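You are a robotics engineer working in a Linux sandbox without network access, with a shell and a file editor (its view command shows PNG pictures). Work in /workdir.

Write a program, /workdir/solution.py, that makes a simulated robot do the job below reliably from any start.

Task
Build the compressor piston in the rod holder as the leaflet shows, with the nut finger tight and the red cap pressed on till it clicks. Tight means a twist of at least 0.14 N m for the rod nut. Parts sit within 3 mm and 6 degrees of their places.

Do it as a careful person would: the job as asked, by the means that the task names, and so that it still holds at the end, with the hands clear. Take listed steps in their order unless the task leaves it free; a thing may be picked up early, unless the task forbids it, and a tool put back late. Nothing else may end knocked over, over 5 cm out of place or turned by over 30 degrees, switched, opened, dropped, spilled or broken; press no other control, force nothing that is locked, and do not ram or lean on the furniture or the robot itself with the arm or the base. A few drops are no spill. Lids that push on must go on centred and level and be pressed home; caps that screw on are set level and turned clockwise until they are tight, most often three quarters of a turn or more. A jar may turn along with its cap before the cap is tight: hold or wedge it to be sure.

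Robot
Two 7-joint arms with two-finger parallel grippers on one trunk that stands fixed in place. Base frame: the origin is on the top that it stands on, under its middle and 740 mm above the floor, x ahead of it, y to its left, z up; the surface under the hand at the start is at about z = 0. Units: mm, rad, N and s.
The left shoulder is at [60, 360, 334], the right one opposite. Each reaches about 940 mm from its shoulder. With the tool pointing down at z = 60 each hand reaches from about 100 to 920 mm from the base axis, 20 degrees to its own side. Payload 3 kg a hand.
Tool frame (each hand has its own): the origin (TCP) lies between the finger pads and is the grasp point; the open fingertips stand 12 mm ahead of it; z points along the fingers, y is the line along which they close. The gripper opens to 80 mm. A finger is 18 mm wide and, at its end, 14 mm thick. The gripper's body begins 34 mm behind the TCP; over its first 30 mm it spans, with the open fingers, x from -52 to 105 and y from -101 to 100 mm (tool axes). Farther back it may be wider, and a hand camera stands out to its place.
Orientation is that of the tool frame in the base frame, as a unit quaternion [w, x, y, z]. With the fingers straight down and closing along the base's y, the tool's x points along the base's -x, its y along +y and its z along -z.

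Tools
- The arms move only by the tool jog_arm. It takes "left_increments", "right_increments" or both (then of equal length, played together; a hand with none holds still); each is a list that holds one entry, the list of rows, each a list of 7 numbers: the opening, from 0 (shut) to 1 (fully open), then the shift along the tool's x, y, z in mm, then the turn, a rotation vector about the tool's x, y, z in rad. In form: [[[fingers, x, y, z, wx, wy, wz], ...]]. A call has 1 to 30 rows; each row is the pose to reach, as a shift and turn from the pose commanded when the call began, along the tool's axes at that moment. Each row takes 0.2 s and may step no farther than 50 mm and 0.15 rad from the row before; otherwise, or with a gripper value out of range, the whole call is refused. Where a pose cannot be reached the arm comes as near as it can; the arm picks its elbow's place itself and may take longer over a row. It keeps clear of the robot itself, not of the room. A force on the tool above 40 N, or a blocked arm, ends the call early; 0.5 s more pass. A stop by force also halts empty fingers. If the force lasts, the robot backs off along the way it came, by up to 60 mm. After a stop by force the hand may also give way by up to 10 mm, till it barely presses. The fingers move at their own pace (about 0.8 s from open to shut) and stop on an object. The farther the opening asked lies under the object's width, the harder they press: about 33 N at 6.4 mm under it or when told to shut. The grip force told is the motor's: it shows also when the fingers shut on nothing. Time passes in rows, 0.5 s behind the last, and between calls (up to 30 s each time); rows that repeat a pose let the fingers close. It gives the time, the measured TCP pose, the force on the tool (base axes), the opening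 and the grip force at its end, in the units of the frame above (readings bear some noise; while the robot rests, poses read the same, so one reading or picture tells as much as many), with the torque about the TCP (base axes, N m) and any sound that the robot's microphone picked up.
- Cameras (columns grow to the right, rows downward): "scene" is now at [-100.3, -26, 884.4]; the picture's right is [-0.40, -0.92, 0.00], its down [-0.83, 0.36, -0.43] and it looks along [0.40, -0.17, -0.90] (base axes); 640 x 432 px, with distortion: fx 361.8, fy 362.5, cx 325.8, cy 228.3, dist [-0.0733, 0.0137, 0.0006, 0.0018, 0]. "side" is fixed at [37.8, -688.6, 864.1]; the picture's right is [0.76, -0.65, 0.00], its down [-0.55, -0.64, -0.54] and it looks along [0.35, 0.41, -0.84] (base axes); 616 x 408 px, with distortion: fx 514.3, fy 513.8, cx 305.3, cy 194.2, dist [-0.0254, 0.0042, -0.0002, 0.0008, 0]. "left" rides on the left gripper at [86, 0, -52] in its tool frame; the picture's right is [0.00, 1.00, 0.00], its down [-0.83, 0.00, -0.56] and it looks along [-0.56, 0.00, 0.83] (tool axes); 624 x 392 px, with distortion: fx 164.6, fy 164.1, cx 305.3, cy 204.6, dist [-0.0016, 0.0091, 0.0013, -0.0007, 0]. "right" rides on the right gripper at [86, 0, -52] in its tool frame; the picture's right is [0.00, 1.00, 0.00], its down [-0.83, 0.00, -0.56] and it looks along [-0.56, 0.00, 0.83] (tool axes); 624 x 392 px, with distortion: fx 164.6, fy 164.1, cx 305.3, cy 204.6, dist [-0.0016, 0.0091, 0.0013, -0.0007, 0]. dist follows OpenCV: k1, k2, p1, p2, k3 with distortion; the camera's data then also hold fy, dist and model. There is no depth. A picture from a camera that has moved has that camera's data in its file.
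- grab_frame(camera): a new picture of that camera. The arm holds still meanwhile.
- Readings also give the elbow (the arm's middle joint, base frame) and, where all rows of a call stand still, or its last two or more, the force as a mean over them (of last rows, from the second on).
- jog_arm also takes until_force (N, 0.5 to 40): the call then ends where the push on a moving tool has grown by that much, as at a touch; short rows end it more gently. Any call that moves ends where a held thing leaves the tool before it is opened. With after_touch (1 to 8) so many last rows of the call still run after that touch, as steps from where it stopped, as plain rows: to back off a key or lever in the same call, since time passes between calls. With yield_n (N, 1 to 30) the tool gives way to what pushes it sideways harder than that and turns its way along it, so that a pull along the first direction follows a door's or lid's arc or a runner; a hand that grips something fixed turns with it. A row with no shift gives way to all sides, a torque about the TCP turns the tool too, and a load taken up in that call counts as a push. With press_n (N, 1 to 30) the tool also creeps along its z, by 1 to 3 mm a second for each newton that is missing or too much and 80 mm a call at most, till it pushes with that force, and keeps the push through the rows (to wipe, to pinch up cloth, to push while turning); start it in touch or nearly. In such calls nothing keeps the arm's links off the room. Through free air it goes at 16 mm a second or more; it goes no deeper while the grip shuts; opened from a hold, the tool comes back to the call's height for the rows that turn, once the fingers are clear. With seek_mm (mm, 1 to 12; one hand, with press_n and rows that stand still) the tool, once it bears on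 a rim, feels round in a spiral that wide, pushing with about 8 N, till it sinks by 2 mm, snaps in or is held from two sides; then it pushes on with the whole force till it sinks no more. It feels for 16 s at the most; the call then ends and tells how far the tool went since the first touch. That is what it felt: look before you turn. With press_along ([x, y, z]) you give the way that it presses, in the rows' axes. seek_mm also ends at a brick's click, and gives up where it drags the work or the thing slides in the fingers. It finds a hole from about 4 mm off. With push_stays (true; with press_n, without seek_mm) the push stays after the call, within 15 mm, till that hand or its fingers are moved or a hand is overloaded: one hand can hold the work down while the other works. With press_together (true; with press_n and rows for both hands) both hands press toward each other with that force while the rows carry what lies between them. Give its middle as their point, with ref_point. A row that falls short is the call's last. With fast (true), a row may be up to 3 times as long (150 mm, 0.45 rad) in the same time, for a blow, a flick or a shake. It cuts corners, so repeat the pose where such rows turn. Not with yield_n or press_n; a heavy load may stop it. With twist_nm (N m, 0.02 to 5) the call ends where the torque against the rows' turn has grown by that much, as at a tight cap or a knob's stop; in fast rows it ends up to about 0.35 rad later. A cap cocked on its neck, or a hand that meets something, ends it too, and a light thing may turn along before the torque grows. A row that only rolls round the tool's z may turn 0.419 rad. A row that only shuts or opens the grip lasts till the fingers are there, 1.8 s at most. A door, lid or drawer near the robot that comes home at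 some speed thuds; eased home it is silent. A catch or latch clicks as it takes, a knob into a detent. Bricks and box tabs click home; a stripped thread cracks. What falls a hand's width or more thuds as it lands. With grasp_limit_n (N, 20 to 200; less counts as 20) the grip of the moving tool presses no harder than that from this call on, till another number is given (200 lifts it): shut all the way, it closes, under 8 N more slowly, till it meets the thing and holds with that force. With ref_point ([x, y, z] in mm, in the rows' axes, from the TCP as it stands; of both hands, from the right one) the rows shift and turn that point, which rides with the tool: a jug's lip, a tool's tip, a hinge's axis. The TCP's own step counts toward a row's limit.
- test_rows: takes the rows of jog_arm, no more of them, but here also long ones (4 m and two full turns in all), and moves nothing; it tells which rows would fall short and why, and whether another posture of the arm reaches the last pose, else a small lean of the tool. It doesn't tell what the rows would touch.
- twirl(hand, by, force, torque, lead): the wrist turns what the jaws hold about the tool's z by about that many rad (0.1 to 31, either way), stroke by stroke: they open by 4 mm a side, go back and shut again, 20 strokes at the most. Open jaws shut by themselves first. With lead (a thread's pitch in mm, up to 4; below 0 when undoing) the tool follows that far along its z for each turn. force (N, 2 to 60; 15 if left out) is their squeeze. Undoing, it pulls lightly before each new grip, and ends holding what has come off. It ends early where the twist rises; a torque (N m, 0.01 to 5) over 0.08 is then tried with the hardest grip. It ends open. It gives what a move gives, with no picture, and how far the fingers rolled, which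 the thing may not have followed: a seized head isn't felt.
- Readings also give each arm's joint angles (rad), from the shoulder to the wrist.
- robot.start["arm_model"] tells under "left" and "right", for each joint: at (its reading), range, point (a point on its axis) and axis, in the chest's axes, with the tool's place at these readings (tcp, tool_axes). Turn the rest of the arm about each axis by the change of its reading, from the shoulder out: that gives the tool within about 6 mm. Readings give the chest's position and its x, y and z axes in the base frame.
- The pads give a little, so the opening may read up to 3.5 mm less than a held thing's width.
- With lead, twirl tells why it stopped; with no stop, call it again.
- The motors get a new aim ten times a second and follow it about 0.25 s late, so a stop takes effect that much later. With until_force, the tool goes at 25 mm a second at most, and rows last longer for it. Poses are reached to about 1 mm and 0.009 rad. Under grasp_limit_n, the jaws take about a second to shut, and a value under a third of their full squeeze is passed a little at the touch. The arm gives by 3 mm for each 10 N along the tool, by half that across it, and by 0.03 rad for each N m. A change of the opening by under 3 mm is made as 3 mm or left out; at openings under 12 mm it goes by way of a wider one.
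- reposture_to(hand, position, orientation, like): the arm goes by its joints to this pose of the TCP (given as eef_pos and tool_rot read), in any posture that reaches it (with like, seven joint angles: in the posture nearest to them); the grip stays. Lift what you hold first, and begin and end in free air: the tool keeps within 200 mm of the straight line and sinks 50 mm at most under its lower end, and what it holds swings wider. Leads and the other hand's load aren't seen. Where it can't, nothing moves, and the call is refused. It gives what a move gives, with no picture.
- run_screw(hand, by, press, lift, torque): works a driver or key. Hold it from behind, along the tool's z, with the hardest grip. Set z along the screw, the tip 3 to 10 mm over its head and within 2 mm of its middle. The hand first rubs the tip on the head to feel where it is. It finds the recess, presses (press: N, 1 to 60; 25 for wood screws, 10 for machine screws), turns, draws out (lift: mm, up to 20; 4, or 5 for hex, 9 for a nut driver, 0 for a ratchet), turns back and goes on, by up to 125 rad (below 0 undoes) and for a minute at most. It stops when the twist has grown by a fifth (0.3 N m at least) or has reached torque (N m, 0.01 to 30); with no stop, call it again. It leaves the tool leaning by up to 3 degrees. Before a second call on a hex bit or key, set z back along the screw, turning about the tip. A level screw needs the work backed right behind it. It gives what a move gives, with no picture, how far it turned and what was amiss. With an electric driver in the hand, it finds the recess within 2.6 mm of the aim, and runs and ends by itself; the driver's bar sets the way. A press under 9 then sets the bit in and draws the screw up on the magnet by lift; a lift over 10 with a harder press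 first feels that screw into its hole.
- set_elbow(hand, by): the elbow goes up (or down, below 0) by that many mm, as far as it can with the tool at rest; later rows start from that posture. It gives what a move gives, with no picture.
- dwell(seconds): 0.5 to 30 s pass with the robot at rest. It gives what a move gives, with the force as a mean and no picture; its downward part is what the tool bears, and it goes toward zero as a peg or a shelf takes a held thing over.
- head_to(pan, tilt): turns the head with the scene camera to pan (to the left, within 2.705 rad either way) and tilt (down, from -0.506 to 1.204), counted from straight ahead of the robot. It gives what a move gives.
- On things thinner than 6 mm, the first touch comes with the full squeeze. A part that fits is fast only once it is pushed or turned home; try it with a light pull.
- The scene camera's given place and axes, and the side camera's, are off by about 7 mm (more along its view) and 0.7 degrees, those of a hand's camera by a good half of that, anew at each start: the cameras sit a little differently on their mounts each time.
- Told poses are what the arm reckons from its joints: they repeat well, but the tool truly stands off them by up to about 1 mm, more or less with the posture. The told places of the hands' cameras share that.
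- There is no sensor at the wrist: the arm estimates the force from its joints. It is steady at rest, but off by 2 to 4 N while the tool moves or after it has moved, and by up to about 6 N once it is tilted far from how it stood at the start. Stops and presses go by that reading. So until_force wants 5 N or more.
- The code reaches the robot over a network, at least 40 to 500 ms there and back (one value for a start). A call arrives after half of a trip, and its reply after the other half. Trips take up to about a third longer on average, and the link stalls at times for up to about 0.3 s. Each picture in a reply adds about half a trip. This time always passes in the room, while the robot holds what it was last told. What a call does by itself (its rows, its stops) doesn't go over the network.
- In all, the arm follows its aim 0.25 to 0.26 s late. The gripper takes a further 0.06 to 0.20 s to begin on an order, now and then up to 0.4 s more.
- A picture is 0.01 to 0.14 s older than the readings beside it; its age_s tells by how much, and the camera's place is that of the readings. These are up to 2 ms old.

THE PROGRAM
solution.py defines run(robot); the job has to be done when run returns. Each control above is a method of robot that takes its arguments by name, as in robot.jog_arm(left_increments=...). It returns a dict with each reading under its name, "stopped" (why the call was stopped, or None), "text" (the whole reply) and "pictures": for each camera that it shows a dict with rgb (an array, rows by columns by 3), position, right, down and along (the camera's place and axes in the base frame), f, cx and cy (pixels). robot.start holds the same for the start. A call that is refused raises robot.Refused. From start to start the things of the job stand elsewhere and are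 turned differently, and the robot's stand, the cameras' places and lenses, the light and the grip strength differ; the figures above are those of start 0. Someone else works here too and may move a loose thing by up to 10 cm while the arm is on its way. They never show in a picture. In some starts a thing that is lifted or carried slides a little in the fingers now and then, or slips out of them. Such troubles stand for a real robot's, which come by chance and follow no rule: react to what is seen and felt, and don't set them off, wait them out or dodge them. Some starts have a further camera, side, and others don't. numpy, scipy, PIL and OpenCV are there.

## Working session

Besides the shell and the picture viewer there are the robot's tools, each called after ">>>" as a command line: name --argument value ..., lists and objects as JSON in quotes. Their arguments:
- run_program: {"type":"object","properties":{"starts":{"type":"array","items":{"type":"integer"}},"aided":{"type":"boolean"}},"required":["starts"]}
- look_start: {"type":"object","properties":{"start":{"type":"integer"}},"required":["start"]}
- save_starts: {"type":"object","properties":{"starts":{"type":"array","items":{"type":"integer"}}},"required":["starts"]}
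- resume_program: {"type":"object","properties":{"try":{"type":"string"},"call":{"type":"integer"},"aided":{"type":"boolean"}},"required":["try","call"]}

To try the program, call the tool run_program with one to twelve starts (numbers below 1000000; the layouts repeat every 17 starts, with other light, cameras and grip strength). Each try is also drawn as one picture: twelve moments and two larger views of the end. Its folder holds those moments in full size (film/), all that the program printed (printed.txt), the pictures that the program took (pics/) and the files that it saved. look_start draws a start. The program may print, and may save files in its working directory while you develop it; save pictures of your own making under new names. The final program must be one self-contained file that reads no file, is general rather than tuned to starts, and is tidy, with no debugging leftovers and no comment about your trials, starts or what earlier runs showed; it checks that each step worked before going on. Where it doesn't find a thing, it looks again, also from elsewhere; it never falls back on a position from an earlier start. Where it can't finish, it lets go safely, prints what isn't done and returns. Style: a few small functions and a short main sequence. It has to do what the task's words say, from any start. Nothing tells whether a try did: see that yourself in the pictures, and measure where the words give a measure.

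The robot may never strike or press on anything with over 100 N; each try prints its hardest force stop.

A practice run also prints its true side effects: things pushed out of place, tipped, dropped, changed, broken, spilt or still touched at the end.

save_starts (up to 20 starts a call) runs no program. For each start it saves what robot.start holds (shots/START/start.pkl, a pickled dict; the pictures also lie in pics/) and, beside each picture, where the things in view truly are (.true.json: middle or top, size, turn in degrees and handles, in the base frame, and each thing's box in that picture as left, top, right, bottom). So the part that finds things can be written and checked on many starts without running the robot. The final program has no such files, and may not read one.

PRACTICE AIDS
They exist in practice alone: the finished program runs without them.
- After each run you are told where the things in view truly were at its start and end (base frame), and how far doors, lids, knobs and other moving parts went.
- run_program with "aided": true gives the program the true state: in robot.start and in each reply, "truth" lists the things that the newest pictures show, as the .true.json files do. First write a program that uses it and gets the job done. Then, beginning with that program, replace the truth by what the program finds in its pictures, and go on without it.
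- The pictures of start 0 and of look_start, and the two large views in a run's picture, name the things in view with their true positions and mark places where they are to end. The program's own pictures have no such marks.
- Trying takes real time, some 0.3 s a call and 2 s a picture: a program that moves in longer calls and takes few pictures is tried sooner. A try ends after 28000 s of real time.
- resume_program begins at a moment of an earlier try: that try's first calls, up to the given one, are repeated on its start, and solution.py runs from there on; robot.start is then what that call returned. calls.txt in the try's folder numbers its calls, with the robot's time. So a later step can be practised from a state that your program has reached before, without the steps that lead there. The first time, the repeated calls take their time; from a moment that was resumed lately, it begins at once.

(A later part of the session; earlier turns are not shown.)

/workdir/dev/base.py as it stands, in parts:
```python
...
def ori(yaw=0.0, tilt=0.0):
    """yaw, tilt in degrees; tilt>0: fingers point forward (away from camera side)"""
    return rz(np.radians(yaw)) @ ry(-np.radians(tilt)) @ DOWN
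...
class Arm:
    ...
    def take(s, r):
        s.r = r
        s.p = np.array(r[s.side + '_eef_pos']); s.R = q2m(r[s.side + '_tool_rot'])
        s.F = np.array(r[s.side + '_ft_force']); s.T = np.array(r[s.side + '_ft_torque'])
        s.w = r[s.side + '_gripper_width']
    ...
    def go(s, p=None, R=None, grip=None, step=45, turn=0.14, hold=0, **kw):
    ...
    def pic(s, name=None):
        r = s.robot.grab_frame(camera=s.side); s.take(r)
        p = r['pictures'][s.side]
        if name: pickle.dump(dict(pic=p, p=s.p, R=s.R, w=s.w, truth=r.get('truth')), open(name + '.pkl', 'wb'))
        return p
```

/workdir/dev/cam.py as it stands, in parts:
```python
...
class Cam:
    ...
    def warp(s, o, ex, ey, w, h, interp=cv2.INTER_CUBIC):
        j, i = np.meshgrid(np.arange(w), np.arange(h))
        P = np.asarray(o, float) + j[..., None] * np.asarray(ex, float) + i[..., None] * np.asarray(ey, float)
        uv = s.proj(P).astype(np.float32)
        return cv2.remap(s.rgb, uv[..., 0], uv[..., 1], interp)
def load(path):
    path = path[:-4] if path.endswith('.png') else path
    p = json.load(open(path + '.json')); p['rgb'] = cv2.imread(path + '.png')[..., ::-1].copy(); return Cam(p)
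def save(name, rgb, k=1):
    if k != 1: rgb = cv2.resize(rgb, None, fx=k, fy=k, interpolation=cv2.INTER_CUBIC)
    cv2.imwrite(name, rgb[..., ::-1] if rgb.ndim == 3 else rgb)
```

View /workdir/v/a.png

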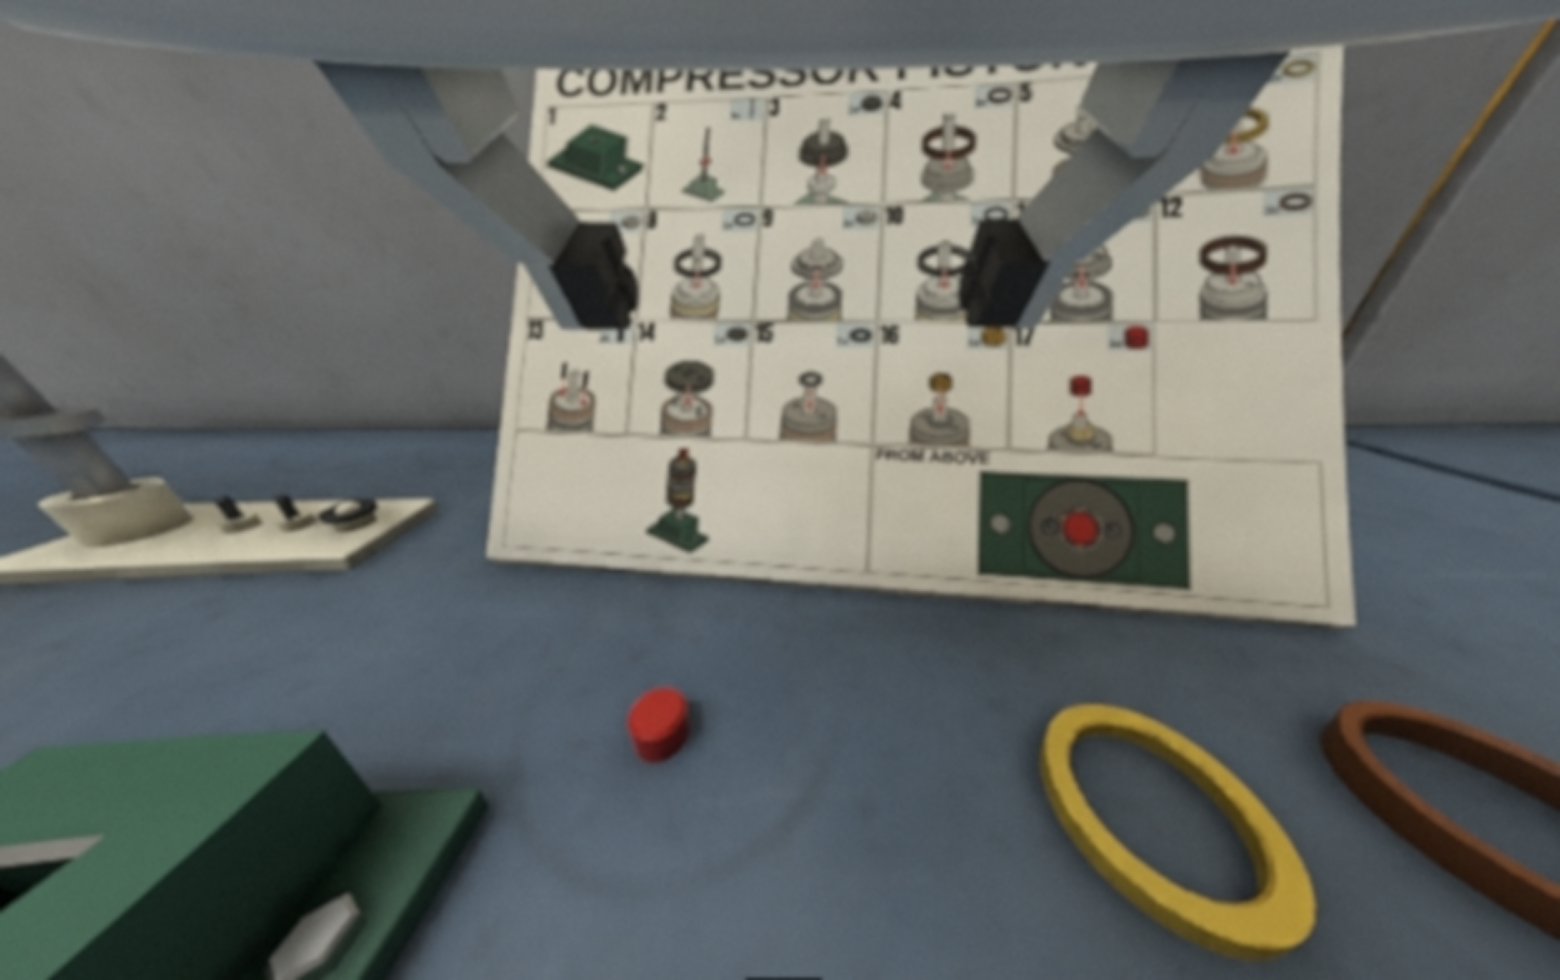

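```bash
cd /workdir && python3 - <<'EOF'
s=open('dev/base.py').read()
s=s.replace("r = s.robot.grab_frame(camera=s.side); s.take(r)\n","r = s.robot.grab_frame(camera=s.side); s.last = r\n")
open('dev/base.py','w').write(s)
EOF
cat > dev/e1.py <<'EOF'
CAM = np.array([86, 0, -52.0]); ALONG = np.array([-0.56, 0, 0.828])
def view(a, target, dist, R, name):
    p = np.array(target, float) - R @ (ALONG * dist) - R @ CAM
    a.go(p, R, hold=1); a.pic(name)
    print(name, np.round(p), a.p, a.r[a.side + '_joint angles'])
def run(robot):
    L, A = Arm(robot, 'left'), Arm(robot, 'right')
    L.go([450, 450, 350], ori(0, 0))
    A.go([450, -330, 330], ori(0, 0))
    o = np.array([514, -158, 0.]); ex = np.array([-51, -422, 0.]); ey = np.array([146, -14, 265.])
    R = ori(-7, 27)
    k = 0
    for v, us in ((0.85, (0.17, 0.5, 0.83)), (0.6, (0.83, 0.5, 0.17)), (0.36, (0.17, 0.5, 0.83))):
        for u in us:
            view(A, o + u * ex + v * ey, 128, R, f'leaf{k}'); k += 1
    print(A.last['text'], A.last.keys())
    A.go([400, -300, 250], ori(0, 0))
    A.go([400, -182, 90], ori(0, 0), hold=1); A.pic('holder0')
    A.go([440, -182, 60], ori(0, 0), hold=1); A.pic('holder1')
    A.go([360, -182, 60], ori(0, 0), hold=1); A.pic('holder2')
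    for n, (x, y) in dict(cap=(414, -281), scraper=(389, -435), rider=(390, -526), nut=(269, -215), bottom=(250, -138), ringc=(222, -47), bandc=(369, 21), top=(336, 162)).items():
        A.go([A.cp[0], A.cp[1], 90])
        A.go([x, y, 90])
        A.go([x, y, 40], hold=1); A.pic(n + '0')
        if n not in ('scraper', 'rider', 'cap'):
            A.go([x + 60, y, 40], hold=1); A.pic(n + '1')
    A.go([380, 100, 150])
    A.go([400, 51, 100], ori(0, 20)); 
    A.go([450, 51, 130], ori(0, 30), hold=1); A.pic('rod0')
    A.go([470, 51, 210], ori(0, 30), hold=1); A.pic('rod1')
    A.go([440, 51, 50], ori(0, 30), hold=1); A.pic('rod2')
    A.go([400, -40, 100], ori(0, 0));
    A.go([500, -70, 60], ori(0, 0), hold=1); A.pic('pins0')
EOF
cat dev/base.py dev/e1.py > solution.py
```

```text
(no output)
```

>>> run_program --starts '[0]' --aided true

```text
start 0: the program ran to its end; ended at 75 s after 80 calls; force stops 1, the hardest at 40 N; side effects: none; picture: runs/003_start0/film.png
truly, at the start (base frame, mm): piston rod middle [528.0, 51.0, 103.0], turned -88.0 degrees; bottom plate middle [250.0, -138.0, 10.0], turned -68.0 degrees; rider band middle [255.0, -507.0, 6.0], turned -111.0 degrees; ring carrier middle [222.0, -47.0, 7.0], turned -96.0 degrees; scraper ring middle [389.0, -435.0, 4.0], turned -71.0 degrees; ring carrier middle [178.0, 35.0, 7.0], turned -78.0 degrees; sealing ring middle [179.0, -260.0, 4.0], turned -81.0 degrees; ring carrier middle [282.0, 39.0, 7.0], turned -114.0 degrees; sealing ring middle [213.0, -360.0, 4.0], turned -95.0 degrees; band carrier middle [369.0, 21.0, 9.0], turned -79.0 degrees; rider band middle [390.0, -526.0, 6.0], turned -98.0 degrees; dowel pin middle [529.0, 1.0, 21.0], turned -88.0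 degrees; dowel pin middle [531.0, -29.0, 21.0], turned -88.0 degrees; top plate middle [336.0, 162.0, 5.0], turned -111.0 degrees; rod washer middle [532.0, -61.0, 20.0], turned -88.0 degrees; rod nut middle [269.0, -215.0, 6.0], turned -104.0 degrees
truly, at the end (base frame, mm): piston rod middle [528.0, 51.0, 103.0], turned -88.0 degrees; bottom plate middle [250.0, -138.0, 10.0], turned -68.0 degrees; rider band middle [255.0, -507.0, 6.0], turned -111.0 degrees; ring carrier middle [222.0, -47.0, 7.0], turned -96.0 degrees; scraper ring middle [389.0, -435.0, 4.0], turned -71.0 degrees; ring carrier middle [178.0, 35.0, 7.0], turned -78.0 degrees; sealing ring middle [179.0, -260.0, 4.0], turned -81.0 degrees; ring carrier middle [282.0, 39.0, 7.0], turned -114.0 degrees; sealing ring middle [213.0, -360.0, 4.0], turned -95.0 degrees; band carrier middle [369.0, 21.0, 9.0], turned -79.0 degrees; rider band middle [390.0, -526.0, 6.0], turned -98.0 degrees; dowel pin middle [529.0, 1.0, 21.0], turned -88.0 degrees; dowel pin middle [531.0, -29.0, 21.0], turned -88.0 degrees; top plate middle [336.0, 162.0, 5.0], turned -111.0 degrees; rod washer middle [532.0, -61.0, 20.0], turned -88.0 degrees; rod nut middle [269.0, -215.0, 6.0], turned -104.0 degrees
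leaf0 [ 618. -240.  280.] [ 617.4 -239.7  279.3] [-0.23, -0.012, 0.435, 2.381, -0.419, 0.349, 0.693]
leaf1 [ 601. -379.  280.] [ 600.9 -379.7  279.4] [-0.271, -0.098, 0.234, 2.51, -0.061, 0.257, 0.143]
leaf2 [ 584. -519.  280.] [ 583.9 -518.6  280.2] [-0.278, -0.077, -0.003, 2.478, 0.271, 0.284, -0.401]
leaf3 [ 548. -515.  214.] [ 547.  -515.4  213.6] [-0.213, -0.014, -0.023, 2.604, 0.583, 0.098, -0.681]
leaf4 [ 564. -376.  214.] [ 564.1 -375.9  213.3] [-0.295, -0.031, 0.222, 2.653, -0.283, 0.051, 0.33]
leaf5 [ 581. -237.  214.] [ 581.7 -236.6  213.9] [-0.197, 0.051, 0.37, 2.487, -0.775, 0.209, 1.021]
leaf6 [ 546. -233.  150.] [ 546.1 -233.5  149.8] [-0.122, 0.162, 0.255, 2.491, -1.368, 0.15, 1.574]
leaf7 [ 529. -373.  150.] [ 529.1 -373.5  149.7] [-0.304, 0.133, 0.061, 2.539, -1.616, -0.051, 1.506]
leaf8 [ 513. -512.  150.] [ 512.2 -512.2  150. ] [-1.093, 0.188, 0.518, 2.615, -1.127, -0.134, 0.67]
taken dict_keys(['stopped', 'text', 'taken', 'truth', 'pictures'])
stopped: stopped in row 3 (right hand): the force on the tool passed its limit at 40 N (the readings are from after the stop); the commanded pose is now the measured one
```

```bash
cd /workdir && cat > dev/lp.py <<'EOF'
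import sys; sys.path.insert(0,'/workdir/dev')
from cam import *
def lp(path):
    d=pickle.load(open(path,'rb')); c=Cam(d['pic']); c.info=d; return c
EOF
python3 - <<'EOF'
import sys; sys.path.insert(0,'dev')
from lp import *
o = np.array([514, -158, 0.]); ex = np.array([-51, -422, 0.]); ey = np.array([146, -14, 265.])
tiles={}
for k,(v,u) in enumerate([(v,u) for v, us in ((0.85, (0.17, 0.5, 0.83)), (0.6, (0.83, 0.5, 0.17)), (0.36, (0.17, 0.5, 0.83))) for u in us]):
    c=lp(f'runs/003_start0/leaf{k}.pkl')
    W,H=660,430
    s=0.25
    a=ex/np.linalg.norm(ex)*s; b=-ey/np.linalg.norm(ey)*s
    tiles[(v,u)]=c.warp(o+u*ex+(v-0.1)*ey-a*W/2-b*H/2,a,b,W,H,cv2.INTER_LANCZOS4)
im=np.vstack([np.hstack([tiles[(v,u)] for u in (0.17,0.5,0.83)]) for v in (0.85,0.6,0.36)])
save('v/a.png',im)
EOF
cat runs/003_start0/calls.txt | tail -22
```

```text
59 58.3 s jog_arm
60 59.5 s jog_arm
61 59.5 s grab_frame
62 60.8 s jog_arm
63 60.8 s grab_frame
64 61.8 s jog_arm
65 63.2 s jog_arm
66 64.4 s jog_arm
67 64.4 s grab_frame
68 65.6 s jog_arm
69 65.7 s grab_frame
70 66.9 s jog_arm
71 68.1 s jog_arm
72 69.3 s jog_arm
73 69.3 s grab_frame
74 70.5 s jog_arm
75 70.6 s grab_frame
76 72.2 s jog_arm
77 72.3 s grab_frame
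78 73.7 s jog_arm
79 75.1 s jog_arm
80 75.1 s grab_frame
```

View /workdir/v/a.png

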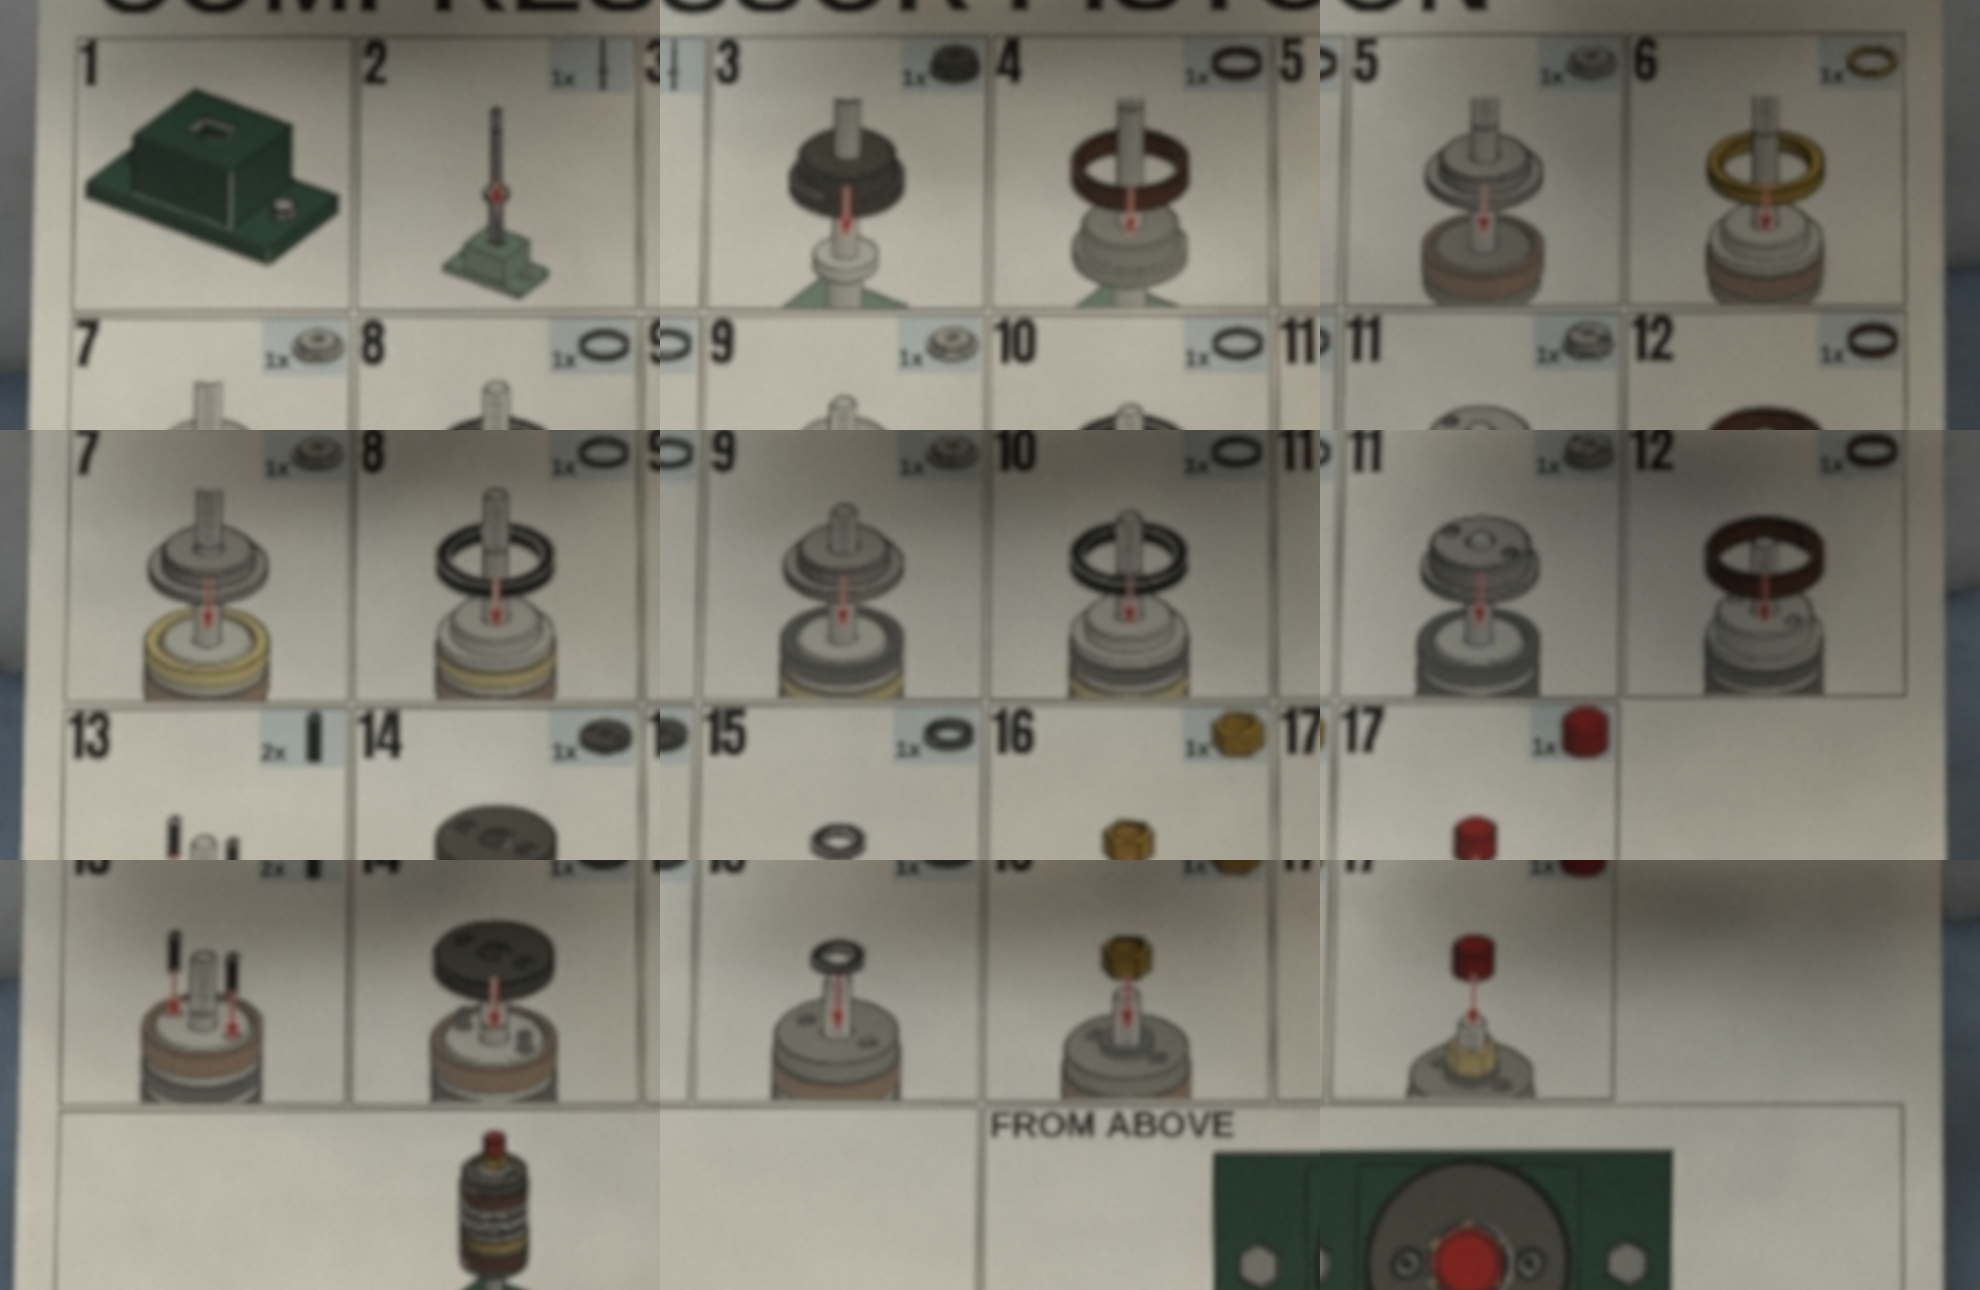

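View /workdir/runs/003_start0/film.png

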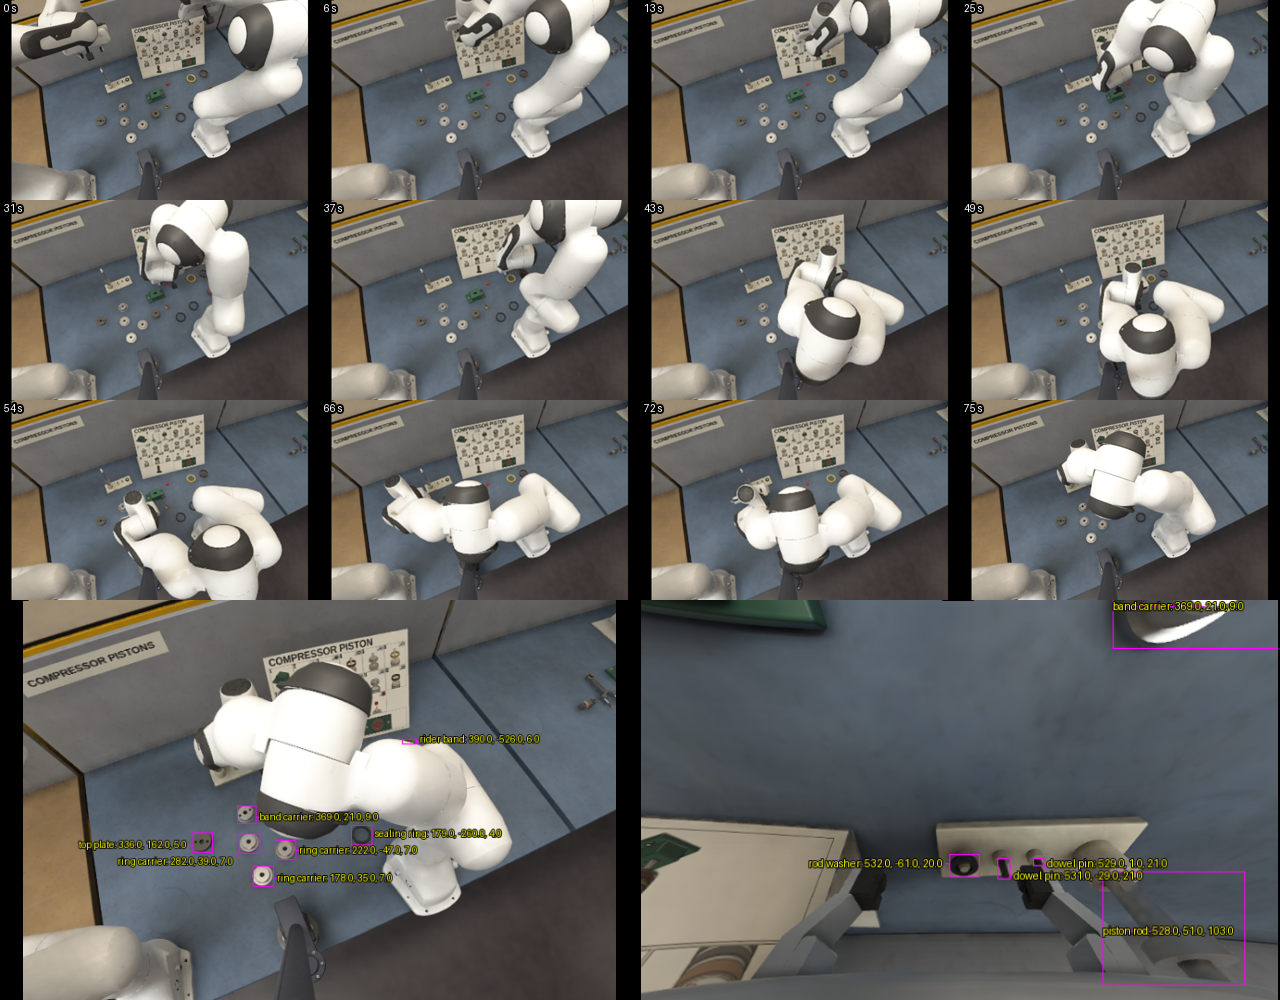

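```bash
cd /workdir && python3 - <<'EOF'
import sys; sys.path.insert(0,'dev')
from lp import *
def sheet(names,out,run='003_start0',k=1.5,cols=2,flip=True):
    ims=[]
    for n in names:
        c=lp(f'runs/{run}/{n}.pkl'); print(n,c.info['p'])
        ims.append(cv2.resize(c.rgb[::-1,::-1] if flip else c.rgb,None,fx=k,fy=k,interpolation=cv2.INTER_CUBIC))
    while len(ims)%cols: ims.append(ims[0]*0)
    save(out,np.vstack([np.hstack(ims[i:i+cols]) for i in range(0,len(ims),cols)]))
sheet(['holder0','holder1','holder2','rod0','rod1','rod2'],'v/a.png')
sheet(['cap0','scraper0','rider0','nut0','nut1','pins0'],'v/b.png')
sheet(['bottom0','bottom1','ringc1','bandc0','bandc1','top1'],'v/c.png')
EOF
```

```text
holder0 [ 400.6 -182.4   90.2]
holder1 [ 440.2 -182.2   59.8]
holder2 [ 359.8 -182.2   60.8]
rod0 [452.4  49.8 130. ]
rod1 [471.9  49.4 210. ]
rod2 [442.   50.   49.9]
cap0 [ 413.7 -280.9   39.7]
scraper0 [ 389.1 -435.6   40.1]
rider0 [ 390.  -526.5   40.3]
nut0 [ 311.6 -322.9   39.9]
nut1 [ 371.9 -323.5   40.6]
pins0 [500.9 -71.9  59.6]
bottom0 [ 292.5 -246.5   40.4]
bottom1 [ 325.5 -245.9   39.2]
ringc1 [284.  -47.6  39.8]
bandc0 [370.5  20.   40.1]
bandc1 [430.6  19.9  39.8]
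top1 [398.7 160.2  39.4]
```

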